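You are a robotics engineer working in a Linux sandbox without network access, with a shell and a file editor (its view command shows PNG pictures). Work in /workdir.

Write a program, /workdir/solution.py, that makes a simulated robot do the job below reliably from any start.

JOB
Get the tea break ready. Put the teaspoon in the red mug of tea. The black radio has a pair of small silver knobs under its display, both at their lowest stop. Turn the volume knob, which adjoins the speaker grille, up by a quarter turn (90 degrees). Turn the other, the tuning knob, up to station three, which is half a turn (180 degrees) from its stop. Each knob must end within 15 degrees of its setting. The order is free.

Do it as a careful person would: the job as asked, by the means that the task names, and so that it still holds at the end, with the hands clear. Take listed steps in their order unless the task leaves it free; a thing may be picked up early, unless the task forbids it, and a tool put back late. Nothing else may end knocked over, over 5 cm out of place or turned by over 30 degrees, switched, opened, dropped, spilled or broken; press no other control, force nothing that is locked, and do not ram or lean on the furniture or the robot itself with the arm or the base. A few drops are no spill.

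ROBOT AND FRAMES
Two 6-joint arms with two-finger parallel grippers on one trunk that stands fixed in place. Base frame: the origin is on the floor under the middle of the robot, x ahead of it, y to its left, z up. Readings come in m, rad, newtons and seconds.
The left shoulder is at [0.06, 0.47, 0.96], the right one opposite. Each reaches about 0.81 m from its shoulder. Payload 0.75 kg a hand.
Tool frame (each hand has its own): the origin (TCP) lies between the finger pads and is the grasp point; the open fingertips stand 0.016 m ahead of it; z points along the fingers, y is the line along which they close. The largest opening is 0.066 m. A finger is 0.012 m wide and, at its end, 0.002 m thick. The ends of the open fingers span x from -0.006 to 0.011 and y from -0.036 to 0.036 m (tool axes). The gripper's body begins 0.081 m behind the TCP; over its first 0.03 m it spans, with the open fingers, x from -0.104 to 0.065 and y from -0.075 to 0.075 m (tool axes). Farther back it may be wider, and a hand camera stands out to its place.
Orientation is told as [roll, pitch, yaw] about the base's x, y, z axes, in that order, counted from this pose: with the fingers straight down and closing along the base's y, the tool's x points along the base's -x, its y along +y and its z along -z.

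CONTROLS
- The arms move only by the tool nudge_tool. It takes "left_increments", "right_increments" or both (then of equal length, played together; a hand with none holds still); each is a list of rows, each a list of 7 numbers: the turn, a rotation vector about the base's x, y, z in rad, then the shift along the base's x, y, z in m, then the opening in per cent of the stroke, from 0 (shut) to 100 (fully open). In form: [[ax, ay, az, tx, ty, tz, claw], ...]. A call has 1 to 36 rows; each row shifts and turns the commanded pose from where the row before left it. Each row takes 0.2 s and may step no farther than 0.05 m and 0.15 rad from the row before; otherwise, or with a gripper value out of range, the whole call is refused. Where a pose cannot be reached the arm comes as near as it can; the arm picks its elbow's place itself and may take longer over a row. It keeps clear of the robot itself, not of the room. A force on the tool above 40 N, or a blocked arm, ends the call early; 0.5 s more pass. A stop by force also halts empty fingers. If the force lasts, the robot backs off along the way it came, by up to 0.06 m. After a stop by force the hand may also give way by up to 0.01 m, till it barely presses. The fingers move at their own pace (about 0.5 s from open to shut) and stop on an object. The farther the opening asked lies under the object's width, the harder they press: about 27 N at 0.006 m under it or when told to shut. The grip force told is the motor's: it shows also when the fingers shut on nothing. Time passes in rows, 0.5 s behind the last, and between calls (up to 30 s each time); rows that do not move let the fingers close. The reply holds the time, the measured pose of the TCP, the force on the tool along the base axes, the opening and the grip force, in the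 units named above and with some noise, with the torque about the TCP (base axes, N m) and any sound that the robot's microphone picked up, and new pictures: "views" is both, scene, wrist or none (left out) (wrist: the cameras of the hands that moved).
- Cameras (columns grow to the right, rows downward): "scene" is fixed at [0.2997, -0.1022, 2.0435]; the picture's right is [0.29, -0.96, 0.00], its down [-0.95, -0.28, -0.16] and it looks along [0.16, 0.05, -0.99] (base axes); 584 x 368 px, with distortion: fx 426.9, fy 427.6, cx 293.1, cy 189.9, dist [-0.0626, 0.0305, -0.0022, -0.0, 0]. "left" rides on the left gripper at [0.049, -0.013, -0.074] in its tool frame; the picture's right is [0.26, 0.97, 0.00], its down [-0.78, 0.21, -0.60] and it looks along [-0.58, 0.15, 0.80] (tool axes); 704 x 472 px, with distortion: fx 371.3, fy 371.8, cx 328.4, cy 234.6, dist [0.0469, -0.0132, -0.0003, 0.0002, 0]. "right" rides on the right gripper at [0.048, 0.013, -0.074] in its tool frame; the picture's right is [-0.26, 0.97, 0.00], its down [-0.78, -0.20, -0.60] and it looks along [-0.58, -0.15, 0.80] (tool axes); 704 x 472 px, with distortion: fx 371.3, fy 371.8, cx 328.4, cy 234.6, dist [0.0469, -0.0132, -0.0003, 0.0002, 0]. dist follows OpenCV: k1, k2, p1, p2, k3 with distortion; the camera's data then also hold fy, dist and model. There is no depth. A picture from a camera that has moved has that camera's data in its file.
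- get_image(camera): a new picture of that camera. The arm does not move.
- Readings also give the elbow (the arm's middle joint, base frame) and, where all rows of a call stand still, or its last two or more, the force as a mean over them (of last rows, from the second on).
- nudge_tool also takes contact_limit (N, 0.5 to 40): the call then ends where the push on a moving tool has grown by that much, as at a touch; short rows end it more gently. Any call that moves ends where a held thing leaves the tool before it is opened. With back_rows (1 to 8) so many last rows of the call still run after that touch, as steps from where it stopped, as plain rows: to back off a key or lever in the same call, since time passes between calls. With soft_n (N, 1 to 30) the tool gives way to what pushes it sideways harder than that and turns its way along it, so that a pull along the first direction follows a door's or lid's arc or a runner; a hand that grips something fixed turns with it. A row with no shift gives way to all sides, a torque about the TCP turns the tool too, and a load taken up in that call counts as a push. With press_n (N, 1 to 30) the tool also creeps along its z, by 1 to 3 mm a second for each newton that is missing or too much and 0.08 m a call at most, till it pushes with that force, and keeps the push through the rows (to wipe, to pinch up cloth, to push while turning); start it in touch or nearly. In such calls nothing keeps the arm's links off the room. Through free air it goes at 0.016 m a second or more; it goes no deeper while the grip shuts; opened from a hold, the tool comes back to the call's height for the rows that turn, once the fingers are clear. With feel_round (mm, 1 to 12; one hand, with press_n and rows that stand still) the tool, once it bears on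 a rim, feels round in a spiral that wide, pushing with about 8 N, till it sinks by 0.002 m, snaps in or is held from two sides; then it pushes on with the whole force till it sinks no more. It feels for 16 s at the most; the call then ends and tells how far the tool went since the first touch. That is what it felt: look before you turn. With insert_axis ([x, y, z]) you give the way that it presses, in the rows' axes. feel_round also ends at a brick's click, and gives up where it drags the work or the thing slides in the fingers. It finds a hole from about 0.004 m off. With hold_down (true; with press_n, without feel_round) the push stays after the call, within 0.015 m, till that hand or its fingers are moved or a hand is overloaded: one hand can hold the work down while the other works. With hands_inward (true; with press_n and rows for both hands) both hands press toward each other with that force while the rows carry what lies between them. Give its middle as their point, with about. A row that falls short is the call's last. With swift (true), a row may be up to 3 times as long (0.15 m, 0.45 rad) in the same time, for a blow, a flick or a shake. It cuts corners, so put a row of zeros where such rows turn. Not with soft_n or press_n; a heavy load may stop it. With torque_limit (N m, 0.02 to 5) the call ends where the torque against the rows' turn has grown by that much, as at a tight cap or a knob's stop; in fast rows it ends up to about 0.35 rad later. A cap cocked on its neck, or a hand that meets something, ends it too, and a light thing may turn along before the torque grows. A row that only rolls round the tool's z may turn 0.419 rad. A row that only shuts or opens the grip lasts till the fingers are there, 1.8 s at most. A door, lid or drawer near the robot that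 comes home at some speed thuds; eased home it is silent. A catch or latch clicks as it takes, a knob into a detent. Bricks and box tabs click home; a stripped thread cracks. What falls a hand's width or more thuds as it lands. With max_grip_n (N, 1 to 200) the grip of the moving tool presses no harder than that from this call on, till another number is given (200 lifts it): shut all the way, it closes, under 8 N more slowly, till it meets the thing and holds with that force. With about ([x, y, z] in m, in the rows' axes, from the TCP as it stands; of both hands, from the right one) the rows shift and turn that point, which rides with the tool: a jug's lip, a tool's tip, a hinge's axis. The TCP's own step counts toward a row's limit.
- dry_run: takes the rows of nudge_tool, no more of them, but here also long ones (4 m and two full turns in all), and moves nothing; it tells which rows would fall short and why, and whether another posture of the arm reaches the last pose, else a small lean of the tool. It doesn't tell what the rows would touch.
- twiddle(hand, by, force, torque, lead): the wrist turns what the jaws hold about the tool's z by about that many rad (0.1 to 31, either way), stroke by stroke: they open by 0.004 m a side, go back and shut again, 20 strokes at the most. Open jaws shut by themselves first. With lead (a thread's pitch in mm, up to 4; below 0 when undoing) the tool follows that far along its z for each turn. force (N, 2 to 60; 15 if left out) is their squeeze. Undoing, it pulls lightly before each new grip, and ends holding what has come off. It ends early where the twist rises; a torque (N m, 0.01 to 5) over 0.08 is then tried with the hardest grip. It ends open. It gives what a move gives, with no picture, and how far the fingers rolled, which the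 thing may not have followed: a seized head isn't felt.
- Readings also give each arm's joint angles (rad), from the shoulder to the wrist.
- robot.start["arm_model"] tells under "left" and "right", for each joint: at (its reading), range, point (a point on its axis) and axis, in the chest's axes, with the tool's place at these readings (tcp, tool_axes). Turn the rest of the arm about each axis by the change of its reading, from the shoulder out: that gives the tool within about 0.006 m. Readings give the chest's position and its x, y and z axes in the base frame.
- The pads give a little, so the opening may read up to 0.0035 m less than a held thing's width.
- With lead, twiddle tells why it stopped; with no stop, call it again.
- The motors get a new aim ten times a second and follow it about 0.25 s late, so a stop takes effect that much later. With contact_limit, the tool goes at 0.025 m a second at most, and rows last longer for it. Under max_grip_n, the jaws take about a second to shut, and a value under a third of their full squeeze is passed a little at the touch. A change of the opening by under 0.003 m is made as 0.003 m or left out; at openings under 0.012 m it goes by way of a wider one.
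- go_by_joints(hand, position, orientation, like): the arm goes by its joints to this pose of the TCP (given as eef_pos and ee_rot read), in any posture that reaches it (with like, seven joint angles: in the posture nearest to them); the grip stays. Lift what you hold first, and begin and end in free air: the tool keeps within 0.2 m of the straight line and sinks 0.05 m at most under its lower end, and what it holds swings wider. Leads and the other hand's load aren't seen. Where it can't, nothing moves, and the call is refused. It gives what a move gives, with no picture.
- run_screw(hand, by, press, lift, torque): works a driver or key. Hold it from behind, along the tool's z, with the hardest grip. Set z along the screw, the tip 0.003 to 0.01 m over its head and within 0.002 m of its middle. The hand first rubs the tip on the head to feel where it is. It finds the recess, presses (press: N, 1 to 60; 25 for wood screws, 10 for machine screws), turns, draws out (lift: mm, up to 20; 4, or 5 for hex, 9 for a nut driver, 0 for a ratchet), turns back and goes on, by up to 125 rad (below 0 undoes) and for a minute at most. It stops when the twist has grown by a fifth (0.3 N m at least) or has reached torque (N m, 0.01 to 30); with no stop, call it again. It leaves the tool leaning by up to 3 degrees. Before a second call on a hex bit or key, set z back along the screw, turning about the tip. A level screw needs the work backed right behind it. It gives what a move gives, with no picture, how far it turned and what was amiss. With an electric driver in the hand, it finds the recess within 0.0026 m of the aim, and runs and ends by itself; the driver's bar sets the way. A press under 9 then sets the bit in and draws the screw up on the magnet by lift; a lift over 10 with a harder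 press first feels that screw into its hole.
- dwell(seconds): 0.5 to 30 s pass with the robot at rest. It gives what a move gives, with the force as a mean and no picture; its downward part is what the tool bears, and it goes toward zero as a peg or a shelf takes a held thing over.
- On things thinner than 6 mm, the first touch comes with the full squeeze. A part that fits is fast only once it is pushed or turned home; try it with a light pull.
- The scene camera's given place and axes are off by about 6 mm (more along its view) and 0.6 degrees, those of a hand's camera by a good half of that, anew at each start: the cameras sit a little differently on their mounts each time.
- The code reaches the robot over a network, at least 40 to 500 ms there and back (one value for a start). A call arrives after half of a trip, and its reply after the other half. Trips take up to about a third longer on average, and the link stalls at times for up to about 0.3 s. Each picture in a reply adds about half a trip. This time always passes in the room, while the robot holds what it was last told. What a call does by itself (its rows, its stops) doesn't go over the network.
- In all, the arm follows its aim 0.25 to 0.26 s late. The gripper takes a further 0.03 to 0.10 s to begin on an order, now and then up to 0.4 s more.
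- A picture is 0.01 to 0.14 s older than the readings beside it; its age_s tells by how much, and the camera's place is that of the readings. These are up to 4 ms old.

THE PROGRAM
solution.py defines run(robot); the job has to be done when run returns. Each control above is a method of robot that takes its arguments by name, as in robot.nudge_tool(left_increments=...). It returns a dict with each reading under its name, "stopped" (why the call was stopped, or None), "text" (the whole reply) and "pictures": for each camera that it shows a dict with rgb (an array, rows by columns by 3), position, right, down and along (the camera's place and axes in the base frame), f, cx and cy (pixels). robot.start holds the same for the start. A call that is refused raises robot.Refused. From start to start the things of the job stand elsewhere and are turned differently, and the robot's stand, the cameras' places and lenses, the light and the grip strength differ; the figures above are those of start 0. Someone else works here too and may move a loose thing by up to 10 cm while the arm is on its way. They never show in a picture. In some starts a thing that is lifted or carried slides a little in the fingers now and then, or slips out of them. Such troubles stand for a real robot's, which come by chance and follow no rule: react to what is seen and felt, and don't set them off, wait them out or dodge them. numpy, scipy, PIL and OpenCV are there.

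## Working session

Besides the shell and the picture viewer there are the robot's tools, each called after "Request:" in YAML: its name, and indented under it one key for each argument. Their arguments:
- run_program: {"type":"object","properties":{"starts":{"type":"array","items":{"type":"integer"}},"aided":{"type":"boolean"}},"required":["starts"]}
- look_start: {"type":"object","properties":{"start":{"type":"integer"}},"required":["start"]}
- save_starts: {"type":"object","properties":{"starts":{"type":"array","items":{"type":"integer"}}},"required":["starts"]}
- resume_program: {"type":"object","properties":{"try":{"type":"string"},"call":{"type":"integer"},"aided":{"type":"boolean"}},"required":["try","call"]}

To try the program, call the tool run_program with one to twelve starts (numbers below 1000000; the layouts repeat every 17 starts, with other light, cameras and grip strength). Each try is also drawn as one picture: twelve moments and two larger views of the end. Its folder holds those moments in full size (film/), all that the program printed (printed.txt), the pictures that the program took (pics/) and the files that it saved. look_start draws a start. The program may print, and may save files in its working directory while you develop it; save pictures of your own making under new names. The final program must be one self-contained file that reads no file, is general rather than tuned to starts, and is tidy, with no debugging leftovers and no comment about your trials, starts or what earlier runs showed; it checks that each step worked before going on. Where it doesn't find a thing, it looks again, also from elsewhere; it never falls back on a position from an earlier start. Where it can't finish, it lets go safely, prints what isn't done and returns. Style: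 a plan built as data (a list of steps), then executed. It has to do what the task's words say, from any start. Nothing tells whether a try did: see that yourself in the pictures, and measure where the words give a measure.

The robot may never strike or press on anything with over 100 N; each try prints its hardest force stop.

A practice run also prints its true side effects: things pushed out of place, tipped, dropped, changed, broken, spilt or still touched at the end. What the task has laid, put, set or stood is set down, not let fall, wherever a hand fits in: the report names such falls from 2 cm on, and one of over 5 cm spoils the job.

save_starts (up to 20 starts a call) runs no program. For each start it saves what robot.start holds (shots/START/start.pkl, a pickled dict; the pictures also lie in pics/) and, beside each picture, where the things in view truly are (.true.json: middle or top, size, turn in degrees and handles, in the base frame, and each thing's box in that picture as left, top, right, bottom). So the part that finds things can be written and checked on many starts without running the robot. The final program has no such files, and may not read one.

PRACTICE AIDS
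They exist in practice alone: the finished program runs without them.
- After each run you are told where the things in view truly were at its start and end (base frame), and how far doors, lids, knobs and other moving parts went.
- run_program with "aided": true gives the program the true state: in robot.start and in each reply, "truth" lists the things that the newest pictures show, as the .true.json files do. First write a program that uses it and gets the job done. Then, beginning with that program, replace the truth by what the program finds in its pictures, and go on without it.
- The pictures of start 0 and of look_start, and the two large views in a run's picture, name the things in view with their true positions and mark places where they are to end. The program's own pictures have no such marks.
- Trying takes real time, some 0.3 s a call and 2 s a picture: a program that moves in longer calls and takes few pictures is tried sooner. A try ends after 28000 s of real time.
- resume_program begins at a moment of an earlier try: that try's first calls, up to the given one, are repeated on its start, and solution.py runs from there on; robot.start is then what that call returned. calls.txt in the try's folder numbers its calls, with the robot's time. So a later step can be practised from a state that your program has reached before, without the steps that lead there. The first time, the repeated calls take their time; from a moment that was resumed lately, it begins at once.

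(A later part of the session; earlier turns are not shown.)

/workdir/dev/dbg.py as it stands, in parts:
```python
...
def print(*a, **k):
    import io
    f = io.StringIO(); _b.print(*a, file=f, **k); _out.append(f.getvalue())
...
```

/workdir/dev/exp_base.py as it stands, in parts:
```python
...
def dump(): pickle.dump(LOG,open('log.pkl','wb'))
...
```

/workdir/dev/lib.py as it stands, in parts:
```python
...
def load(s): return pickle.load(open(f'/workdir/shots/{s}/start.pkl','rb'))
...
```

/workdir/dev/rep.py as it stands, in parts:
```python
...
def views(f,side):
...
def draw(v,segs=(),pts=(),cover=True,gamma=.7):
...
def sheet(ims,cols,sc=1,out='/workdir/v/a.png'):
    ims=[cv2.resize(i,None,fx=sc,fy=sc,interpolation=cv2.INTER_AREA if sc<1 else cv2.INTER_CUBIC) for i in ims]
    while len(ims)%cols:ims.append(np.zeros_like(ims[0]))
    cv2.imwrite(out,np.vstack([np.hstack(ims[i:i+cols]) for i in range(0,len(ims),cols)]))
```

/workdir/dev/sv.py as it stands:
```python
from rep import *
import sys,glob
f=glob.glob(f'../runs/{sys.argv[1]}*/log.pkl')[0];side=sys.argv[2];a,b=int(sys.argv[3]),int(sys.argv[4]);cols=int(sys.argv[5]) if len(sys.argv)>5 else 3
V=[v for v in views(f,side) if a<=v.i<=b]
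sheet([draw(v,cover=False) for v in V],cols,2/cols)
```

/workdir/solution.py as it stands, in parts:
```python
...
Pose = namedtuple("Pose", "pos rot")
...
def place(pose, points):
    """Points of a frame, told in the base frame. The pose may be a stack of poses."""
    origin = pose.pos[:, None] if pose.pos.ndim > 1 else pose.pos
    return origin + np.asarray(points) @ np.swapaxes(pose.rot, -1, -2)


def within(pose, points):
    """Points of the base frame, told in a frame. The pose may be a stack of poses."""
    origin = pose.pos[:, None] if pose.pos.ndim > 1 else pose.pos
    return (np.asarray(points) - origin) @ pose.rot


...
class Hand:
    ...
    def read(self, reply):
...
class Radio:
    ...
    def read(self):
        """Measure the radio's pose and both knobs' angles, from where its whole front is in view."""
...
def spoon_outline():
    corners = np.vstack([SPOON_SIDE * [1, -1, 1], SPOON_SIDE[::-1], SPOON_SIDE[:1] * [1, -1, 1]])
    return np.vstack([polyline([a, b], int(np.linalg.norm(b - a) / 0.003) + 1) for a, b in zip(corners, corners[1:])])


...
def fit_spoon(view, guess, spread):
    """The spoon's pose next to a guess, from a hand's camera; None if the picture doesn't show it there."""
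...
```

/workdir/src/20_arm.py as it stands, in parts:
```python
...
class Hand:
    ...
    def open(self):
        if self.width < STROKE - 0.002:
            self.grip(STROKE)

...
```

View /workdir/v/a.png

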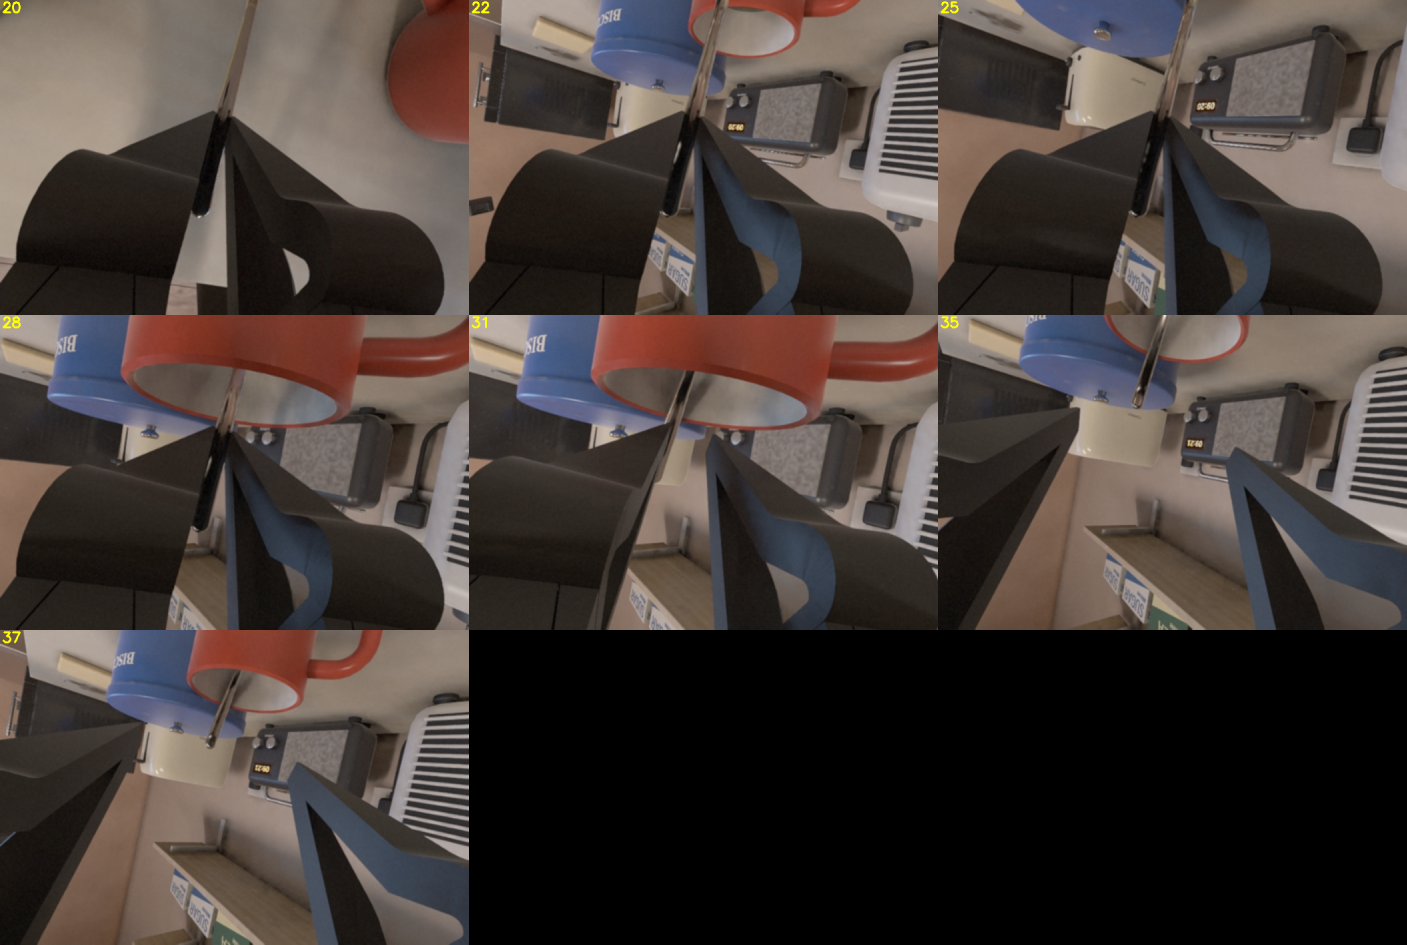

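View /workdir/runs/018_start15/film.png

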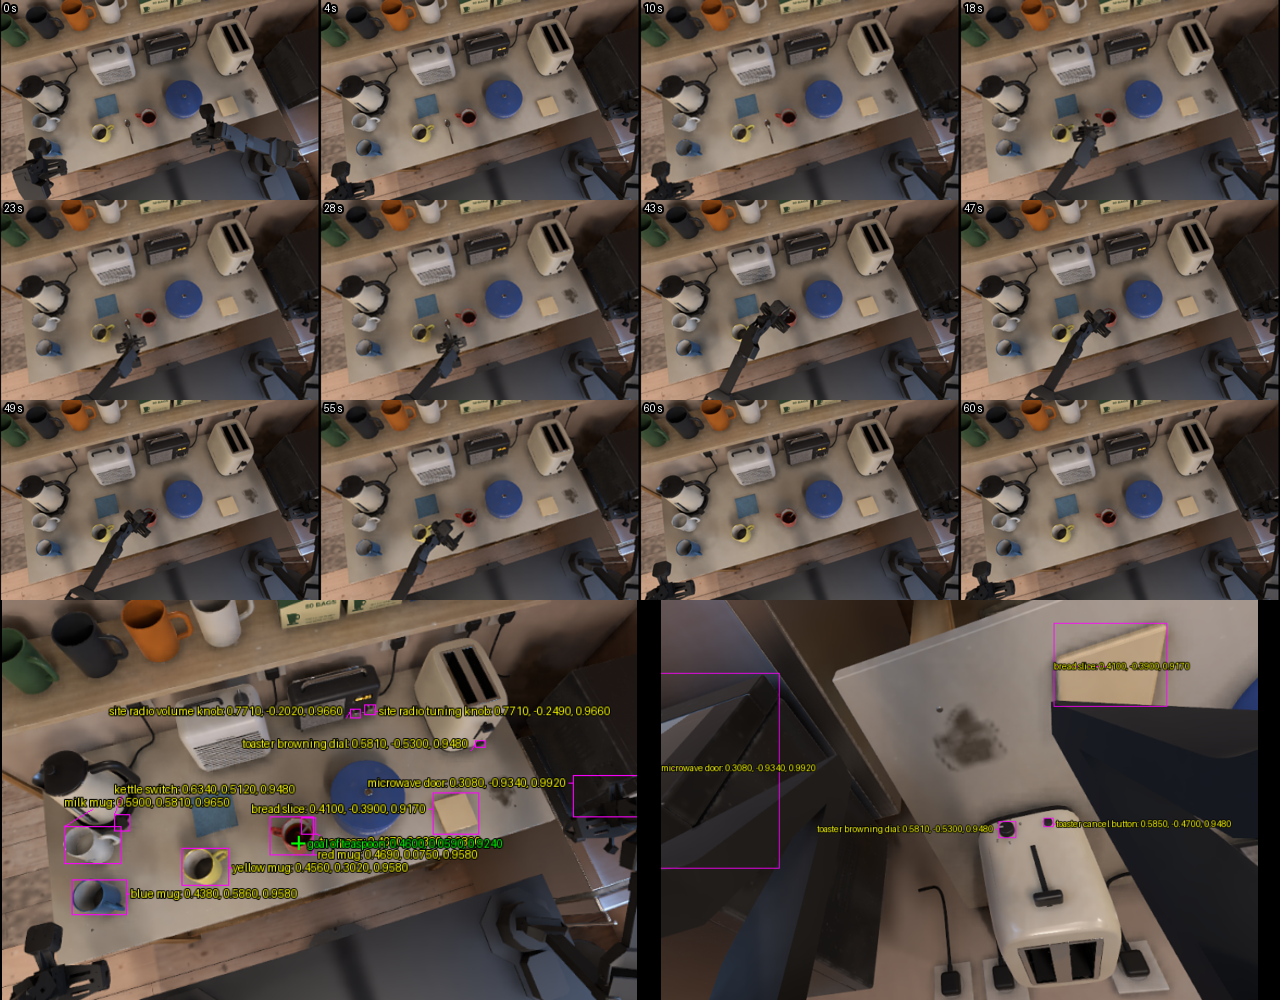

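Request:
run_program:
  starts: [0,1,2,4]
  aided: true

```text
start 0: the program ran to its end; ended at 29 s after 21 calls; force stops 0; side effects: none; picture: runs/019_start0/film.png
truly, at the start (base frame, m): teaspoon middle [0.545, 0.14, 0.917], turned 120.0 degrees; red mug middle [0.368, 0.077, 0.958], turned 111.0 degrees; site radio volume knob middle [0.771, -0.202, 0.966], turned to 0.0 degrees (shut 0.0, open 270.0); site radio tuning knob middle [0.771, -0.249, 0.966], turned to 0.0 degrees (shut 0.0, open 270.0); blue mug middle [0.438, 0.586, 0.958], turned -130.0 degrees; lid middle [0.51, -0.15, 0.998], turned -90.0 degrees; yellow mug middle [0.456, 0.303, 0.958], turned -70.0 degrees; biscuit tin middle [0.51, -0.15, 0.952], turned -90.0 degrees; milk mug middle [0.59, 0.581, 0.965], turned -90.0 degrees; bread slice middle [0.41, -0.39, 0.917]; kettle switch middle [0.633, 0.513, 0.948], turned to 0.0 degrees (shut 0.0, open 14.0); kettle lid middle [0.731, 0.565, 1.125], turned to -0.0 degrees (shut 0.0, open 82.0)
truly, at the end (base frame, m): teaspoon middle [0.545, 0.14, 0.917], turned 120.0 degrees; red mug middle [0.368, 0.077, 0.958], turned 111.0 degrees; site radio volume knob middle [0.771, -0.202, 0.966], turned to 0.0 degrees (shut 0.0, open 270.0); site radio tuning knob middle [0.771, -0.249, 0.966], turned to 0.0 degrees (shut 0.0, open 270.0); blue dish cloth middle [0.61, 0.27, 0.913], its own corners [[0.55, 0.331, 0.911], [0.549, 0.326, 0.913], [0.552, 0.326, 0.914], [0.556, 0.33, 0.916]], 26% lying open; yellow mug middle [0.456, 0.303, 0.958], turned -70.0 degrees; fan heater middle [0.79, 0.17, 1.036], turned -90.0 degrees; biscuit tin middle [0.51, -0.15, 0.952], turned -90.0 degrees; lid middle [0.51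, -0.15, 0.998], turned -90.0 degrees; fan heater heat dial middle [0.79, 0.105, 1.144], turned to 0.0 degrees (shut 0.0, open 120.0); bread slice middle [0.41, -0.39, 0.917]; fan heater cord middle [0.89, 0.045, 0.949]; kettle switch middle [0.633, 0.513, 0.948], turned to 0.0 degrees (shut 0.0, open 14.0); toaster browning dial middle [0.582, -0.53, 0.948], turned to 100.0 degrees (shut 0.0, open 250.0); site radio middle [0.822, -0.15, 1.006], turned -90.0 degrees; toaster cancel button middle [0.585, -0.47, 0.948], slid to -0.0 (shut 0.0, open 0.002)
truly, parts that move: site radio volume knob turns from 0 (shut) to 270 (open) degrees: 0 at the start, 0 to 0 on the way, 0 at the end; site radio tuning knob turns from 0 (shut) to 270 (open) degrees: 0 at the start, 0 to 0 on the way, 0 at the end; kettle switch turns from 0 (shut) to 14 (open) degrees: 0 at the start, 0 to 0 on the way, 0 at the end; kettle lid turns from 0 (shut) to 82 (open) degrees: -0 at the start, -0 to -0 on the way, -0 at the end; toaster browning dial turns from 0 (shut) to 250 (open) degrees: 100 at the start, 100 to 100 on the way, 100 at the end; microwave door turns from 0 (shut) to 100 (open) degrees: 0 at the start, 0 to 0 on the way, 0 at the end; fan heater heat dial turns from 0 (shut) to 120 (open) degrees: 0 at the start, 0 to 0 on the way, 0 at the end; toaster cancel button slides from 0 (shut) to 2 (open) mm: -0 at the start, -0 to -0 on the way, -0 at the end
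t_in_mug()
                        ~~~~~~~~~~~~^^
  File "solution.py", line 1326, in put_in_mug
    action(*arguments)
    ~~~~~~^^^^^^^^^^^^
  File "solution.py", line 1263, in pick_up
    raise Trouble("the fingers didn't find the counter")
<run_path>.Trouble: the fingers didn't find the counter

calls 22

start 1: the program ran to its end; ended at 96 s after 64 calls; force stops 0; side effects: none; picture: runs/019_start1/film.png
truly, at the start (base frame, m): teaspoon middle [0.478, 0.215, 0.917], turned 164.0 degrees; red mug middle [0.465, 0.101, 0.958], turned -153.0 degrees; site radio volume knob middle [0.721, -0.152, 0.966], turned to 0.0 degrees (shut 0.0, open 270.0); site radio tuning knob middle [0.721, -0.199, 0.966], turned to 0.0 degrees (shut 0.0, open 270.0); yellow mug middle [0.406, 0.353, 0.958], turned -70.0 degrees; bread slice middle [0.36, -0.34, 0.917]; blue mug middle [0.388, 0.636, 0.958], turned -130.0 degrees; toaster browning dial middle [0.532, -0.48, 0.948], turned to 100.0 degrees (shut 0.0, open 250.0); toaster cancel button middle [0.535, -0.42, 0.948], slid to -0.0 (shut 0.0, open 0.002); milk mug middle [0.54, 0.631, 0.965], turned -90.0 degrees; toaster lever middle [0.641, -0.45, 1.036], slid to -0.0 (shut 0.0, open 0.076); kettle switch middle [0.583, 0.563, 0.948], turned to 0.0 degrees (shut 0.0, open 14.0); blue dish cloth middle [0.56, 0.32, 0.913], its own corners [[0.5, 0.381, 0.911], [0.499, 0.376, 0.913], [0.502, 0.376, 0.914], [0.506, 0.38, 0.916]], 26% lying open; toaster middle [0.672, -0.45, 1.005], turned -90.0 degrees; kettle lid middle [0.681, 0.615, 1.125], turned to -0.0 degrees (shut 0.0, open 82.0); kettle middle [0.68, 0.587, 1.024], turned -90.0 degrees
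truly, at the end (base frame, m): teaspoon middle [0.501, 0.04, 0.918], turned 31.0 degrees; red mug middle [0.465, 0.101, 0.958], turned -153.0 degrees; site radio volume knob middle [0.721, -0.152, 0.966], turned to 0.0 degrees (shut 0.0, open 270.0); site radio tuning knob middle [0.721, -0.199, 0.966], turned to 0.0 degrees (shut 0.0, open 270.0); lid middle [0.46, -0.1, 0.998], turned -90.0 degrees; biscuit tin middle [0.46, -0.1, 0.952], turned -90.0 degrees; blue dish cloth middle [0.56, 0.32, 0.913], its own corners [[0.5, 0.381, 0.911], [0.499, 0.376, 0.913], [0.502, 0.376, 0.914], [0.506, 0.38, 0.916]], 26% lying open; yellow mug middle [0.406, 0.353, 0.958], turned -70.0 degrees; fan heater middle [0.74, 0.22, 1.036], turned -90.0 degrees; fan heater heat dial middle [0.74, 0.155, 1.144], turned to 0.0 degrees (shut 0.0, open 120.0); bread slice middle [0.36, -0.34, 0.917]; site radio middle [0.772, -0.1, 1.006], turned -90.0 degrees; toaster browning dial middle [0.532, -0.48, 0.948], turned to 100.0 degrees (shut 0.0, open 250.0); fan heater cord middle [0.84, 0.095, 0.949]; toaster cancel button middle [0.535, -0.42, 0.948], slid to -0.0 (shut 0.0, open 0.002); fan heater plug middle [0.868, 0.055, 1.06], turned -90.0 degrees
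truly, parts that move: site radio volume knob turns from 0 (shut) to 270 (open) degrees: 0 at the start, 0 to 0 on the way, 0 at the end; site radio tuning knob turns from 0 (shut) to 270 (open) degrees: 0 at the start, 0 to 0 on the way, 0 at the end; toaster browning dial turns from 0 (shut) to 250 (open) degrees: 100 at the start, 100 to 100 on the way, 100 at the end; toaster cancel button slides from 0 (shut) to 2 (open) mm: -0 at the start, -0 to -0 on the way, -0 at the end; toaster lever slides from 0 (shut) to 76 (open) mm: -0 at the start, -0 to -0 on the way, -0 at the end; kettle switch turns from 0 (shut) to 14 (open) degrees: 0 at the start, 0 to 0 on the way, 0 at the end; kettle lid turns from 0 (shut) to 82 (open) degrees: -0 at the start, -0 to -0 on the way, -0 at the end; microwave door turns from 0 (shut) to 100 (open) degrees: 0 at the start, 0 to 0 on the way, 0 at the end
tion(*arguments)
    ~~~~~~^^^^^^^^^^^^
  File "solution.py", line 1312, in stand_in_mug
    hand.go(inside, 0.01)
    ~~~~~~~^^^^^^^^^^^^^^
  File "solution.py", line 415, in go
    raise Trouble(f"the {self.side} arm was stopped on its way")
<run_path>.Trouble: the left arm was stopped on its way

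calls 65

start 2: the program ran to its end; ended at 51 s after 30 calls; force stops 1, the hardest at 40 N; side effects: teaspoon is still touched; picture: runs/019_start2/film.png
truly, at the start (base frame, m): teaspoon middle [0.542, 0.12, 0.917], turned 38.0 degrees; red mug middle [0.376, 0.07, 0.958], turned -35.0 degrees; site radio volume knob middle [0.771, -0.202, 0.966], turned to 0.0 degrees (shut 0.0, open 270.0); site radio tuning knob middle [0.771, -0.249, 0.966], turned to 0.0 degrees (shut 0.0, open 270.0); lid middle [0.51, -0.15, 0.998], turned -90.0 degrees; blue mug middle [0.438, 0.586, 0.958], turned -130.0 degrees; yellow mug middle [0.456, 0.302, 0.958], turned -70.0 degrees; biscuit tin middle [0.51, -0.15, 0.952], turned -90.0 degrees; bread slice middle [0.41, -0.39, 0.917]; milk mug middle [0.59, 0.581, 0.965], turned -90.0 degrees; kettle switch middle [0.634, 0.512, 0.948], turned to 0.0 degrees (shut 0.0, open 14.0)
truly, at the end (base frame, m): teaspoon middle [0.562, 0.095, 0.935], turned -45.0 degrees; red mug middle [0.376, 0.07, 0.958], turned -35.0 degrees; site radio volume knob middle [0.771, -0.202, 0.966], turned to 0.0 degrees (shut 0.0, open 270.0); site radio tuning knob middle [0.771, -0.249, 0.966], turned to 0.0 degrees (shut 0.0, open 270.0); blue dish cloth middle [0.61, 0.27, 0.913], its own corners [[0.55, 0.331, 0.911], [0.549, 0.326, 0.913], [0.552, 0.325, 0.914], [0.556, 0.33, 0.916]], 26% lying open; yellow mug middle [0.456, 0.302, 0.958], turned -70.0 degrees; fan heater middle [0.79, 0.17, 1.036], turned -90.0 degrees; biscuit tin middle [0.51, -0.15, 0.952], turned -90.0 degrees; lid middle [0.51, -0.15, 0.998], turned -90.0 degrees; fan heater heat dial middle [0.79, 0.105, 1.144], turned to 0.0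 degrees (shut 0.0, open 120.0); bread slice middle [0.41, -0.39, 0.917]; fan heater cord middle [0.89, 0.045, 0.949]; site radio middle [0.822, -0.15, 1.006], turned -90.0 degrees; fan heater plug middle [0.918, 0.005, 1.06], turned -90.0 degrees; toaster browning dial middle [0.581, -0.53, 0.948], turned to 100.0 degrees (shut 0.0, open 250.0); kettle switch middle [0.634, 0.512, 0.948], turned to 0.0 degrees (shut 0.0, open 14.0)
truly, parts that move: site radio volume knob turns from 0 (shut) to 270 (open) degrees: 0 at the start, 0 to 0 on the way, 0 at the end; site radio tuning knob turns from 0 (shut) to 270 (open) degrees: 0 at the start, 0 to 0 on the way, 0 at the end; kettle switch turns from 0 (shut) to 14 (open) degrees: 0 at the start, 0 to 0 on the way, 0 at the end; toaster browning dial turns from 0 (shut) to 250 (open) degrees: 100 at the start, 100 to 100 on the way, 100 at the end; fan heater heat dial turns from 0 (shut) to 120 (open) degrees: 0 at the start, 0 to 0 on the way, 0 at the end
 "solution.py", line 1287, in lay_down
    hand.go(grasp_pose(spot, grasp, 0.015), 0.008)
    ~~~~~~~^^^^^^^^^^^^^^^^^^^^^^^^^^^^^^^^^^^^^^^
  File "solution.py", line 415, in go
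    raise Trouble(f"the {self.side} arm was stopped on its way")
<run_path>.Trouble: the left arm was stopped on its way

calls 31

start 4: the program ran to its end; ended at 114 s after 65 calls; force stops 0; side effects: none; picture: runs/019_start4/film.png
truly, at the start (base frame, m): teaspoon middle [0.441, 0.108, 0.917], turned 173.0 degrees; red mug middle [0.516, -0.004, 0.958], turned 131.0 degrees; site radio volume knob middle [0.771, -0.252, 0.966], turned to 0.0 degrees (shut 0.0, open 270.0); site radio tuning knob middle [0.771, -0.299, 0.966], turned to 0.0 degrees (shut 0.0, open 270.0); blue mug middle [0.438, 0.536, 0.958], turned -130.0 degrees; lid middle [0.51, -0.2, 0.998], turned -90.0 degrees; biscuit tin middle [0.51, -0.2, 0.952], turned -90.0 degrees; yellow mug middle [0.456, 0.252, 0.958], turned -70.0 degrees; milk mug middle [0.59, 0.531, 0.965], turned -90.0 degrees; bread slice middle [0.41, -0.44, 0.917]; kettle switch middle [0.634, 0.462, 0.948], turned to 0.0 degrees (shut 0.0, open 14.0); kettle lid middle [0.731, 0.514, 1.125], turned to -0.0 degrees (shut 0.0, open 82.0)
truly, at the end (base frame, m): teaspoon middle [0.545, -0.03, 0.979], turned 135.0 degrees; red mug middle [0.516, -0.004, 0.958], turned 131.0 degrees; site radio volume knob middle [0.771, -0.252, 0.966], turned to 0.0 degrees (shut 0.0, open 270.0); site radio tuning knob middle [0.771, -0.299, 0.966], turned to 0.0 degrees (shut 0.0, open 270.0); blue mug middle [0.438, 0.536, 0.958], turned -130.0 degrees; bread slice middle [0.41, -0.44, 0.917]; milk mug middle [0.59, 0.531, 0.965], turned -90.0 degrees; yellow mug middle [0.456, 0.252, 0.958], turned -70.0 degrees; toaster browning dial middle [0.581, -0.58, 0.948], turned to 100.0 degrees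 (shut 0.0, open 250.0); toaster cancel button middle [0.585, -0.52, 0.948], slid to -0.0 (shut 0.0, open 0.002)
truly, parts that move: site radio volume knob turns from 0 (shut) to 270 (open) degrees: 0 at the start, 0 to 0 on the way, 0 at the end; site radio tuning knob turns from 0 (shut) to 270 (open) degrees: 0 at the start, 0 to 0 on the way, 0 at the end; kettle switch turns from 0 (shut) to 14 (open) degrees: 0 at the start, 0 to 0 on the way, 0 at the end; kettle lid turns from 0 (shut) to 82 (open) degrees: -0 at the start, -0 to -0 on the way, -0 at the end; toaster browning dial turns from 0 (shut) to 250 (open) degrees: 100 at the start, 100 to 100 on the way, 100 at the end; fan heater heat dial turns from 0 (shut) to 120 (open) degrees: 0 at the start, 0 to 0 on the way, 0 at the end; toaster cancel button slides from 0 (shut) to 2 (open) mm: -0 at the start, -0 to -0 on the way, -0 at the end
calls 66
```

```bash
cd /workdir && for s in 0 1 2 4; do echo == $s; grep -v '^ *File\|^    [a-z~^]\|Traceback' runs/019_start$s/dbg.txt | cut -c1-220; done
```

```text
== 0
survey [0.556 0.152 0.91 ] 120 [0.384 0.068 1.005] 13
plan left [inf, np.float64(1.52), inf, inf] lay_down [ -8.  16. 180.]
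   travel [0.   0.   0.08] off [  5.   0. -19.] 7
   seen [-8. 17.  8.] [0.98 0.88] 8
   travel [0.   0.   0.08] off [-2.  2.  4.] 9
   near [-0.  2. -2.] [0.99 0.59] 10
   near [2. 1. 0.] [0.95 0.61] 12
      step 943.0 [ 19.5 -13.9   2.3] [-0.1  0.1]
      step 940.3 [ 18.9 -14.    1.4] [-0.5  0.7]
      step 939.8 [ 16.6 -13.    2.4] [0.1 0.3]
      step 939.0 [ 16.2 -12.4   2.4] [0.7 0.3]
      step 936.0 [ 16.  -11.9   2.7] [0.2 0.4]
      step 933.9 [ 15.2 -11.5   2.2] [0.2 0.4]
      step 931.4 [ 16.6 -11.8   5. ] [0.3 0.7]
      step 931.5 [ 16.6 -11.    6.7] [0.2 0.7]
      step 931.4 [ 13.8 -10.2   7.8] [0.3 0.7]
         ~~^^^
    S=Teaspoon(robot,H);S.put_in_mug()
                        ~~~~~~~~~~~~^^
<run_path>.Trouble: the fingers didn't find the counter

== 1
survey [0.478 0.22  0.91 ] 162 [0.484 0.116 1.005] 17
plan left [np.float64(1.67), np.float64(1.6), inf, inf] lay_down [ 16.  -8. 180.]
   travel [0. 0. 0.] off [  2.   1. -11.] 7
   seen [-0.  8.  6.] [0.82 1.  ] 8
   travel [0. 0. 0.] off [-0. -0. -2.] 9
   near [-2. -5. -3.] [0.7  0.72] 10
   near [0. 0. 0.] [0.7  0.69] 12
      step 939.9 [ 1.9 -0.5  6. ] [1.6 0.5]
      step 935.4 [ 4.6 -2.4  5.5] [0.1 0.5]
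      step 933.2 [ 3.9 -1.1  6.4] [0.2 0.3]
      step 930.9 [ 3.1 -0.3  6.7] [ 0.8 -0. ]
      step 930.5 [16.2 -5.3 16.5] [0.9 0.1]
   touch [-0.8 -0.4  0.8]
      step 929.5 [-4.9  4.   7.7] [0. 0.]
   width 0.0058
   hold 0.0058 24
   travel [0.004 0.18  0.18 ] off [ 0. -0.  4.] 25
   hold 0.0058 25
      step 942.2 [ 1.4 -1.8  5.5] [ 0.1 -0.7]
      step 939.4 [ 0.4 -0.5  6.1] [ 0.  -0.7]
      step 936.3 [ 0.7 -1.4  6.7] [-0.5 -0.2]
      step 933.7 [ 1.  -0.5  6.3] [-0.3 -0.1]
      step 930.4 [-0.2 -1.3  6.9] [-0.5 -0.3]
      step 927.9 [ 1.3 -1.3  5.8] [-0.4 -0.4]
      step 926.5 [ 0.6 -1.9  9.3] [ 0.3 -1.1]
      step 926.5 [ 2.3 -4.3 13.7] [ 1.4 -1.3]
plan left [np.float64(0.43), inf, np.float64(4.05)] stand_in_mug [  5. -30.  -0.]
   travel [0.   0.08 0.  ] off [1. 0. 4.] 40
   seen [  2. -10.   2.] [0.64 1.  ] 41
   travel [0. 0. 0.] off [-2.  2. -5.] 42
   near [-31.  -2.  12.] [0.55 0.77] 43
   near None [0.42 0.92] 45
      step 951.8 [ 0.8 -0.6  5.6] [ 0.1 -0.1]
      step 949.2 [ 0.8 -0.8  6.4] [-0.8  0.3]
      step 945.4 [ 1.1 -0.1  7.3] [-0.3  0.3]
      step 941.8 [2.  0.  7.8] [-0.6  0.5]
      step 938.5 [ 1.1 -0.2  7. ] [ 0.3 -0.2]
      step 934.6 [1.8 0.1 6.6] [ 0.5 -0.2]
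      step 933.4 [0.6 0.1 6.8] [-0.1  0.1]
      step 931.6 [ 3.8 -0.7 11.1] [ 0.5 -0.1]
      step 931.5 [ 1.2  2.4 16. ] [0.8 0. ]
   touch [ -0.1   0.8 -13.7]
   width 0.0084
   hold 0.008 58
   travel [0.004 0.18  0.   ] off [ 0.  1. -2.] 60
   mug [  8.  13. -11.] [ 1.6 -3.3] [0.97 1.  ] 61
   travel [0.001 0.08  0.08 ] off [-1.  1. -3.] 62
   hold 0.008 62
   truth {'centre': [0.519, 0.102, 1.063], 'yaw': -25.0, 'tilt': 108, 'foot_top_z': [0.993, 1.132]} [0.465, 0.101, 0.958]
  [call 64] stopped in row 14 (left hand): the held thing left the tool; the commanded pose is now the measured one []
         ~~^^^
    S=Teaspoon(robot,H);S.put_in_mug()
                        ~~~~~~~~~~~~^^
<run_path>.Trouble: the left arm was stopped on its way

== 2
survey [0.554 0.134 0.91 ] 36 [0.368 0.098 1.005] 18
plan left [np.float64(1.42), np.float64(1.08), inf, inf] lay_down [ -8. -16.   0.]
   travel [0. 0. 0.] off [  1.   5. -21.] 7
   seen [-11.   2.  -5.] [0.87 1.  ] 8
   travel [0.001 0.08  0.08 ] off [ 0. -1.  2.] 9
   near [-8. -3.  8.] [0.81 0.76] 10
   near [-2. -1.  1.] [0.81 0.81] 12
      step 941.2 [ 26.  -21.5   4.6] [ 1.1 -0.2]
      step 938.0 [ 16.  -13.6   0.5] [ 0.3 -0.9]
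      step 934.8 [ 22.2 -19.5   3.4] [-0.8 -1.1]
      step 932.2 [ 23.  -20.2   2.8] [-0.7 -0.9]
      step 931.5 [ 21.3 -20.    4.2] [-0.5 -1.6]
      step 929.2 [ 22.4 -21.6   5.4] [-0.7 -1.3]
      step 929.2 [ 22.1 -21.    6.5] [-0.7 -1.3]
      step 929.2 [ 20.2 -19.8   8.1] [-0.9 -1.1]
      step 929.3 [ 18.5 -19.3   8.9] [-0.8 -1.2]
   touch [-1.4 -0.3 -2.8]
      step 929.6 [ 0.3 -0.5  1.1] [0.1 0. ]
      step 928.6 [ 18.6 -17.9   9.4] [ 0.2 -0.3]
   width 0.0056
   hold 0.0056 29
   travel [0.005 0.    0.3  ] off [2. 0. 6.] 30
   hold 0.0056 30
  [call 30] stopped in row 5 (left hand): the force on the tool passed its limit at 40 N (the readings are from after the stop); the commanded pose is now the measured one []
         ~~^^^
    S=Teaspoon(robot,H);S.put_in_mug()
                        ~~~~~~~~~~~~^^
<run_path>.Trouble: the left arm was stopped on its way

== 4
survey [0.446 0.108 0.91 ] 174 [ 0.53  -0.016  1.005] 16
plan left [inf, np.float64(1.17), inf, inf] lay_down [ -8.  24. 180.]
   travel [0. 0. 0.] off [  1.   2. -14.] 7
   seen [ 7. -9.  1.] [0.97 1.  ] 8
   travel [0. 0. 0.] off [ 1. -1. -2.] 9
   near [-7.  4. -5.] [0.89 0.67] 10
   near [0. 0. 1.] [0.94 0.71] 12
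      step 934.9 [ 2.4 -2.5  5.9] [ 0.6 -0.3]
      step 931.4 [ 2.9 -3.9  5.8] [ 0.3 -0.1]
      step 928.8 [ 1.2 -2.3  5.7] [0.1 0.4]
      step 928.5 [-1.8  0.5  8.6] [0.2 0.2]
      step 928.5 [ 0.1 -1.2 14.6] [ 0.3 -0.1]
   touch [-0.3  0.2  2.5]
   width 0.0056
   hold 0.0056 21
   travel [0.002 0.45  0.   ] off [ 3. -0.  2.] 22
   hold 0.0056 22
      step 937.3 [ 2.4 -1.2  4.9] [0.7 0.2]
      step 934.2 [ 2.7 -1.3  6. ] [0.6 0.3]
      step 931.8 [ 2.1 -1.8  4.8] [-0.3  0.9]
      step 929.0 [ 2.3 -0.7  4.9] [-0.4  0.9]
      step 927.4 [ 4.  -1.1  7.3] [-0.5  0.4]
      step 927.0 [ 5.6 -2.8 12. ] [-0.4  0. ]
plan left [np.float64(0.39), np.float64(0.4)] stand_in_mug [ -0. -25. 180.]
   travel [0.001 0.    0.08 ] off [-1. -1.  2.] 35
   seen [5. 4. 1.] [0.88 1.  ] 36
   travel [0. 0. 0.] off [-1. -0.  1.] 37
   near [-0.  2. -2.] [0.89 0.61] 38
   near [-3. -0. -5.] [0.83 0.58] 40
      step 926.6 [-6.2 13.8  3.6] [0.5 1.9]
   touch [2.  0.4 8.2]
   width 0.0068
   hold 0.0066 45
   travel [0.001 0.    0.18 ] off [-1.  0.  1.] 47
   mug [  5. -10.  -5.] [1.1 0.9] [0.89 1.  ] 48
   travel [0.001 0.08  0.08 ] off [-1.  2.  0.] 49
   hold 0.0066 49
   truth {'centre': [0.532, -0.015, 1.099], 'yaw': 109.0, 'tilt': 86, 'foot_top_z': [1.028, 1.17]} [0.516, -0.004, 0.958]
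   in 0.38 [ 1. -1. -3.] [ 3.5 -3.   5.1]
   truth {'centre': [0.528, -0.017, 0.985], 'yaw': 112.0, 'tilt': 85, 'foot_top_z': [0.914, 1.056]} [0.516, -0.004, 0.958]
   truth {'centre': [0.545, -0.03, 0.979], 'yaw': 135.0, 'tilt': 66, 'foot_top_z': [0.912, 1.046]} [0.516, -0.004, 0.958]
   travel [0. 0. 0.] off [-0.  0.  0.] 61
```

```bash
cd /workdir/dev && python3 sv.py 019_start1 left 5 66 4 && python3 - <<'E'
import pickle,numpy as np
np.set_printoptions(precision=2,suppress=True,linewidth=200)
for s,rng in ((0,range(8,22)),(2,range(8,31)),(4,range(36,46))):
    L=pickle.load(open(f'../runs/019_start{s}/log.pkl','rb'))
    print(s)
    for i in rng:
        n,kw,r=L[i]
        if 'left_contact_force' in r and n!='get_image': print(i,n,np.array(r['left_joint angles']),np.array(r['left_contact_force']),np.array(r['left_eef_pos'])*1000)
E
```

```text
0
8 nudge_tool [ 0.61  0.66  0.    0.92 -0.01  1.25 -0.43] [-20.2  14.4  -6.3] [545.3 131.1 970.1]
10 nudge_tool [ 0.62  0.68  0.    0.94 -0.02  1.22 -0.41] [ 4.5 -1.7  5.4] [545.1 127.  953. ]
12 nudge_tool [ 0.62  0.66  0.    1.   -0.02  1.18 -0.41] [ 21.5 -15.6   1. ] [542.3 129.5 943.2]
13 nudge_tool [ 0.62  0.66  0.    1.   -0.02  1.17 -0.41] [ 19.5 -13.9   2.3] [543.2 129.4 943. ]
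14 nudge_tool [ 0.62  0.66  0.    1.01 -0.02  1.16 -0.41] [ 18.9 -14.    1.4] [542.8 130.  940.3]
15 nudge_tool [ 0.62  0.66  0.    1.01 -0.02  1.15 -0.41] [ 16.6 -13.    2.4] [543.4 129.6 939.8]
16 nudge_tool [ 0.62  0.66  0.    1.02 -0.02  1.15 -0.41] [ 16.2 -12.4   2.4] [544.  129.6 939. ]
17 nudge_tool [ 0.62  0.66  0.    1.03 -0.02  1.14 -0.41] [ 16.  -11.9   2.7] [543.5 129.7 936. ]
18 nudge_tool [ 0.62  0.66  0.    1.03 -0.02  1.13 -0.41] [ 15.2 -11.5   2.2] [543.5 129.7 933.9]
19 nudge_tool [ 0.62  0.66  0.    1.04 -0.02  1.12 -0.41] [ 16.6 -11.8   5. ] [543.6 130.  931.4]
20 nudge_tool [ 0.62  0.65  0.    1.05 -0.02  1.11 -0.41] [ 16.6 -11.    6.7] [543.5 130.  931.5]
21 nudge_tool [ 0.62  0.65  0.    1.06 -0.02  1.1  -0.41] [ 13.8 -10.2   7.8] [543.6 130.  931.4]
2
8 nudge_tool [ 0.71  0.76  0.    0.77 -0.25  1.42  1.45] [-6.3  5.2  1.5] [536.7 124.2 955.5]
10 nudge_tool [ 0.72  0.78  0.    0.77 -0.26  1.42  1.45] [-24.9  22.5  -7.5] [533.5 119.5 949.2]
12 nudge_tool [ 0.73  0.78  0.    0.78 -0.26  1.4   1.46] [ 24.9 -21.6   4.8] [532.6 116.1 945. ]
13 nudge_tool [ 0.73  0.78  0.    0.8  -0.26  1.39  1.46] [ 26.  -21.5   4.6] [532.1 116.  941.2]
14 nudge_tool [ 0.73  0.78  0.    0.81 -0.26  1.38  1.47] [ 16.  -13.6   0.5] [531.3 115.3 938. ]
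15 nudge_tool [ 0.73  0.77  0.    0.83 -0.26  1.37  1.47] [ 22.2 -19.5   3.4] [530.2 115.1 934.8]
16 nudge_tool [ 0.73  0.77  0.    0.84 -0.26  1.36  1.48] [ 23.  -20.2   2.8] [530.3 115.3 932.2]
17 nudge_tool [ 0.73  0.77  0.    0.84 -0.26  1.35  1.48] [ 21.3 -20.    4.2] [530.5 114.6 931.5]
18 nudge_tool [ 0.73  0.77  0.    0.85 -0.26  1.34  1.48] [ 22.4 -21.6   5.4] [530.3 114.9 929.2]
19 nudge_tool [ 0.73  0.76  0.    0.86 -0.26  1.33  1.48] [ 22.1 -21.    6.5] [530.3 114.9 929.2]
20 nudge_tool [ 0.73  0.76  0.    0.88 -0.27  1.32  1.48] [ 20.2 -19.8   8.1] [530.1 115.1 929.2]
21 nudge_tool [ 0.73  0.75  0.    0.88 -0.27  1.31  1.48] [ 18.5 -19.3   8.9] [530.2 115.  929.3]
22 nudge_tool [ 0.73  0.75  0.    0.89 -0.27  1.31  1.48] [ 11.8 -11.8   4.3] [530.1 115.1 929.3]
23 nudge_tool [ 0.73  0.75  0.    0.88 -0.26  1.32  1.48] [-11.1   8.9  -4.9] [531.  116.8 929.5]
24 nudge_tool [ 0.73  0.75  0.    0.88 -0.26  1.32  1.49] [ 0.3 -0.5  1.1] [531.1 116.8 929.6]
25 nudge_tool [ 0.73  0.75  0.    0.89 -0.27  1.31  1.49] [ 18.6 -17.9   9.4] [531.2 116.5 928.6]
26 nudge_tool [ 0.73  0.75  0.    0.89 -0.26  1.31  1.49] [-3.   1.3 -0.8] [531.2 116.5 928.7]
27 nudge_tool [ 0.73  0.75  0.    0.89 -0.26  1.31  1.49] [ 5.2 -5.5  2.4] [531.1 116.6 928.7]
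28 nudge_tool [ 0.73  0.78  0.    0.73 -0.26  1.46  1.45] [-11.9  10.   -2.3] [531.1 116.1 959.3]
29 nudge_tool [ 0.57  0.88  0.    0.52  0.19  1.49 -0.19] [ 6.8 -4.6  7.4] [557.2 108.1 967.7]
30 nudge_tool [ 0.57  0.85  0.    0.65  0.19  1.41 -0.2 ] [ 6.2 -2.8  1.8] [553.5 109.5 942.9]
4
36 nudge_tool [ 1.08  0.83  0.    0.67 -0.37  1.88 -1.04] [-11.6  23.2  -4.4] [362.4  51.5 956.7]
38 nudge_tool [ 1.08  0.83  0.    0.72 -0.36  1.84 -1.01] [ 14.5 -29.5   3.6] [362.3  51.4 943.9]
40 nudge_tool [ 1.08  0.83  0.    0.77 -0.36  1.79 -0.98] [-10.9  24.1  -2.8] [362.3  51.1 926.6]
41 nudge_tool [ 1.08  0.83  0.    0.77 -0.36  1.79 -0.98] [-6.2 13.8  3.6] [362.3  51.  926.6]
42 nudge_tool [ 1.08  0.83  0.    0.77 -0.36  1.79 -0.98] [-8.5 17.6 -1.8] [362.3  51.  926.6]
43 nudge_tool [ 1.08  0.83  0.    0.77 -0.36  1.79 -0.98] [ 4.  -4.9  7.1] [362.   50.8 926.5]
44 nudge_tool [ 1.08  0.84  0.    0.69 -0.37  1.85 -1.01] [-10.4  20.7  -4. ] [362.3  48.8 946.9]
```

View /workdir/v/a.png

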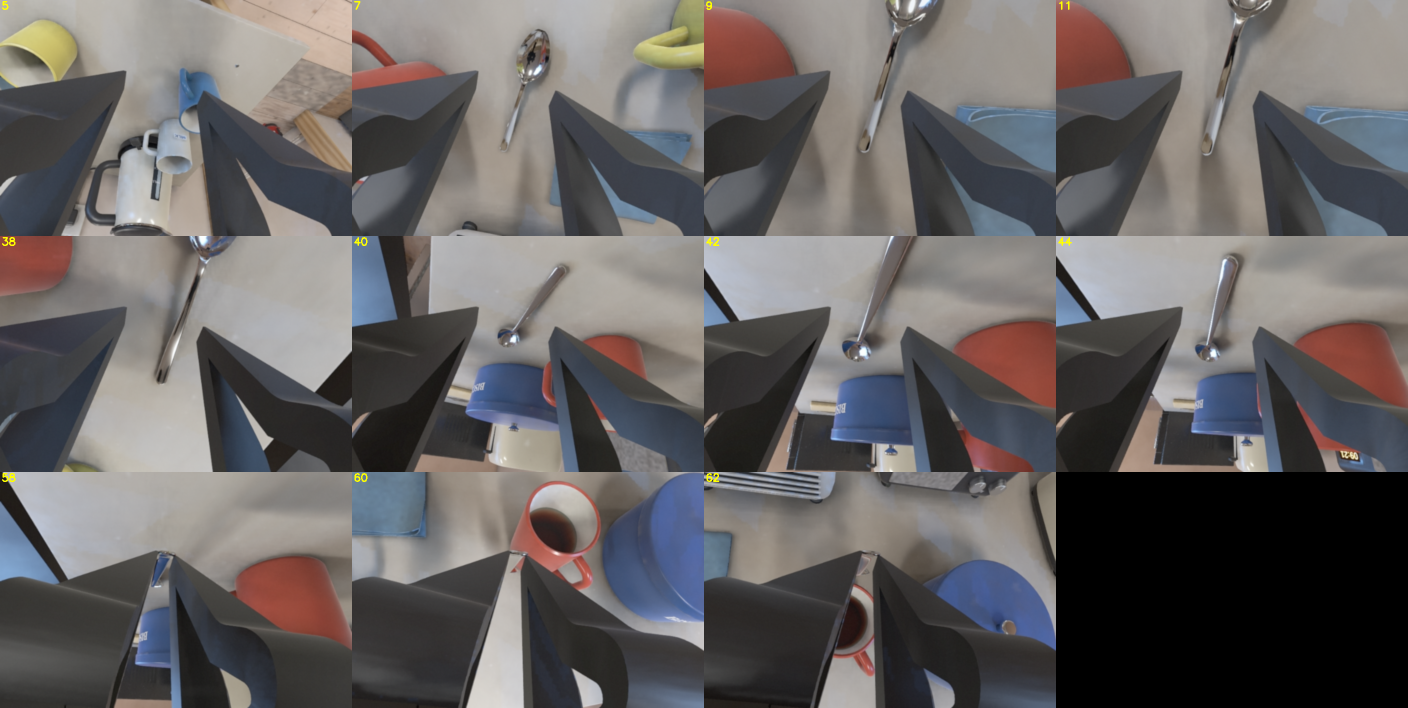

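```bash
cd /workdir/dev
cat > cases.py <<'E'
# replay logs with their own solution.py, collecting the inputs of fit_spoon
import sys,glob,pickle,os,numpy as np,runpy,builtins
out=[]
for d in sorted(sum([glob.glob(f'../runs/{a}*') for a in sys.argv[1:]],[])):
    L=pickle.load(open(d+'/log.pkl','rb'))
    class R:
        start=L[0][2];i=0
        class Refused(Exception):pass
        def __getattr__(s,name):
            def call(**kw):
                R.i+=1
                if R.i>=len(L) or L[R.i][0]!=name: raise SystemExit
                return L[R.i][2]
            return call
    G={};exec(open(d+'/solution.py').read(),G)
    f=G['fit_spoon']
    def w(view,guess,*a,**k):
        r=f(view,guess,*a,**k);w.q=getattr(f,'q',None)
        out.append((os.path.basename(d),R.i,tuple(guess),a,r and tuple(r)));return r
    G['fit_spoon']=w
    os.chdir('/tmp')
    try:G['run'](R())
    except SystemExit:pass
    os.chdir('/workdir/dev')
old=pickle.load(open('cases.pkl','rb')) if os.path.exists('cases.pkl') else []
names={o[0] for o in out}
pickle.dump([o for o in old if o[0] not in names]+out,open('cases.pkl','wb'));print(len(out))
E
python3 cases.py 018 019 2>&1 | tail -3
cat > t_near.py <<'E'
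from rep import *
import sys
C=pickle.load(open('cases.pkl','rb'));ims=[];cache={}
sel=eval(sys.argv[1]) if len(sys.argv)>1 else range(len(C))
for k in sel:
    d,i,g,a,r=C[k]
    if d not in cache: cache={d:{v.i:v for s in('left','right') for v in views(f'../runs/{d}/log.pkl',s)}}
    v=cache[d][i];g=sol.Pose(*g);p=sol.fit_spoon(v,g,*a)
    print(k,d,i,p and (sol.within(g,p.pos)*1000).round(1),np.round(sol.fit_spoon.q,2).tolist())
    im=draw(v,[sol.place(p or g,sol.spoon_outline())],cover=False,gamma=.8);cv2.putText(im,str(k),(60,18),0,.7,(0,0,255),2)
    ims.append(im[:400,180:500])
sheet(ims,6,.75)
E
python3 t_near.py
python3 - <<'E'
import pickle,numpy as np,glob
for f in sorted(glob.glob('../runs/01[56]*/log.pkl')):
    L=pickle.load(open(f,'rb'));F=[(round(np.linalg.norm(r['right_contact_force']),1),round(r['right_joint angles'][3],2),i) for i,(n,k,r) in enumerate(L) if 'right_contact_force' in r]
    print(f[8:18],[tuple(map(float,x)) for x in sorted(F)[-3:]],min(x[1] for x in F))
E
```

```text
calls 8
5
0 018_start15 7 [-12.2  -0.8 -16.9] [1.0, 1.0]
1 019_start0 7 [1.7 6.9 8. ] [0.98, 0.88]
2 019_start1 7 [ 7.8  3.4 20.8] [0.82, 1.0]
3 019_start2 7 [ 0.8  0.5 -4.6] [0.87, 1.0]
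4 019_start4 7 [-27.5  -8.9 -14.2] [0.97, 1.0]
015_start0 [(27.7, 0.85, 5.0), (29.3, 0.72, 71.0), (29.6, 0.76, 119.0)] 0.63
016_start1 [(29.1, 0.92, 5.0), (29.3, 0.87, 10.0), (30.3, 1.0, 38.0)] 0.87
016_start2 [(28.5, 0.8, 12.0), (30.3, 0.67, 39.0), (31.1, 0.68, 82.0)] 0.67
016_start3 [(24.8, 0.93, 5.0), (25.0, 0.94, 80.0), (25.5, 0.89, 10.0)] 0.6
```

View /workdir/v/a.png

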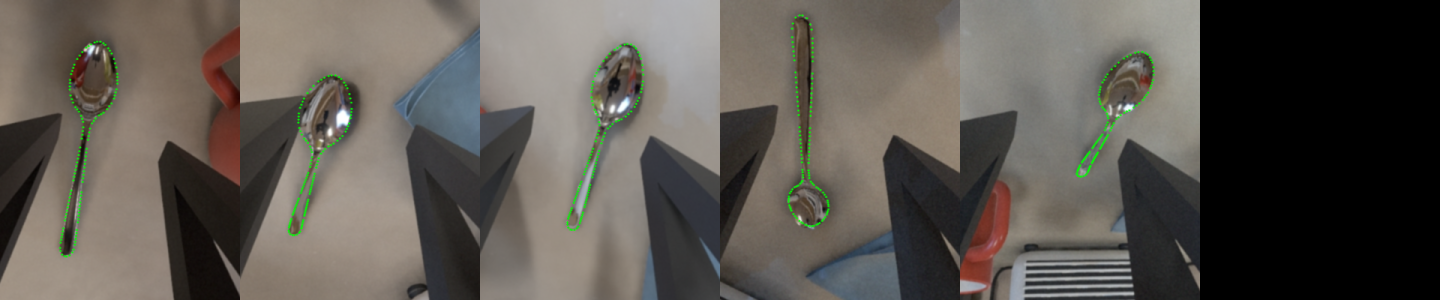

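```bash
cd /workdir/dev && sed -i "s/;w.q=getattr(f,'q',None)//" cases.py && python3 cases.py 018 019 2>&1 | tail -1 && python3 t_near.py
```

```text
21
0 018_start15 7 [-12.2  -0.8 -16.9] [1.0, 1.0]
1 018_start15 9 [ 1.6  3.2 -1.9] [0.86, 0.68]
2 018_start15 11 [0.2 0.2 1.6] [0.92, 0.61]
3 019_start0 7 [1.7 6.9 8. ] [0.98, 0.88]
4 019_start0 9 [-0.2  2.4 -2.4] [0.99, 0.59]
5 019_start0 11 [2.3 0.7 0.5] [0.95, 0.61]
6 019_start1 7 [ 7.8  3.4 20.8] [0.82, 1.0]
7 019_start1 9 [-1.5 -4.9 -3.4] [0.7, 0.72]
8 019_start1 11 [0.3 0.  0.4] [0.7, 0.69]
9 019_start1 40 [-3.9 -1.9  2.5] [0.64, 1.0]
10 019_start1 42 [-30.7  -2.4  12.2] [0.55, 0.77]
11 019_start1 44 None [0.42, 0.92]
12 019_start2 7 [ 0.8  0.5 -4.6] [0.87, 1.0]
13 019_start2 9 [-8.1 -2.8  7.6] [0.81, 0.76]
14 019_start2 11 [-1.7 -0.6  0.6] [0.81, 0.81]
15 019_start4 7 [-27.5  -8.9 -14.2] [0.97, 1.0]
16 019_start4 9 [-6.8  4.1 -4.5] [0.89, 0.67]
17 019_start4 11 [0.2 0.  0.9] [0.94, 0.71]
18 019_start4 35 [-4.2  3.4  1.1] [0.88, 1.0]
19 019_start4 37 [-0.3  1.9 -1.8] [0.89, 0.61]
20 019_start4 39 [-2.8 -0.5 -5.4] [0.83, 0.58]
```

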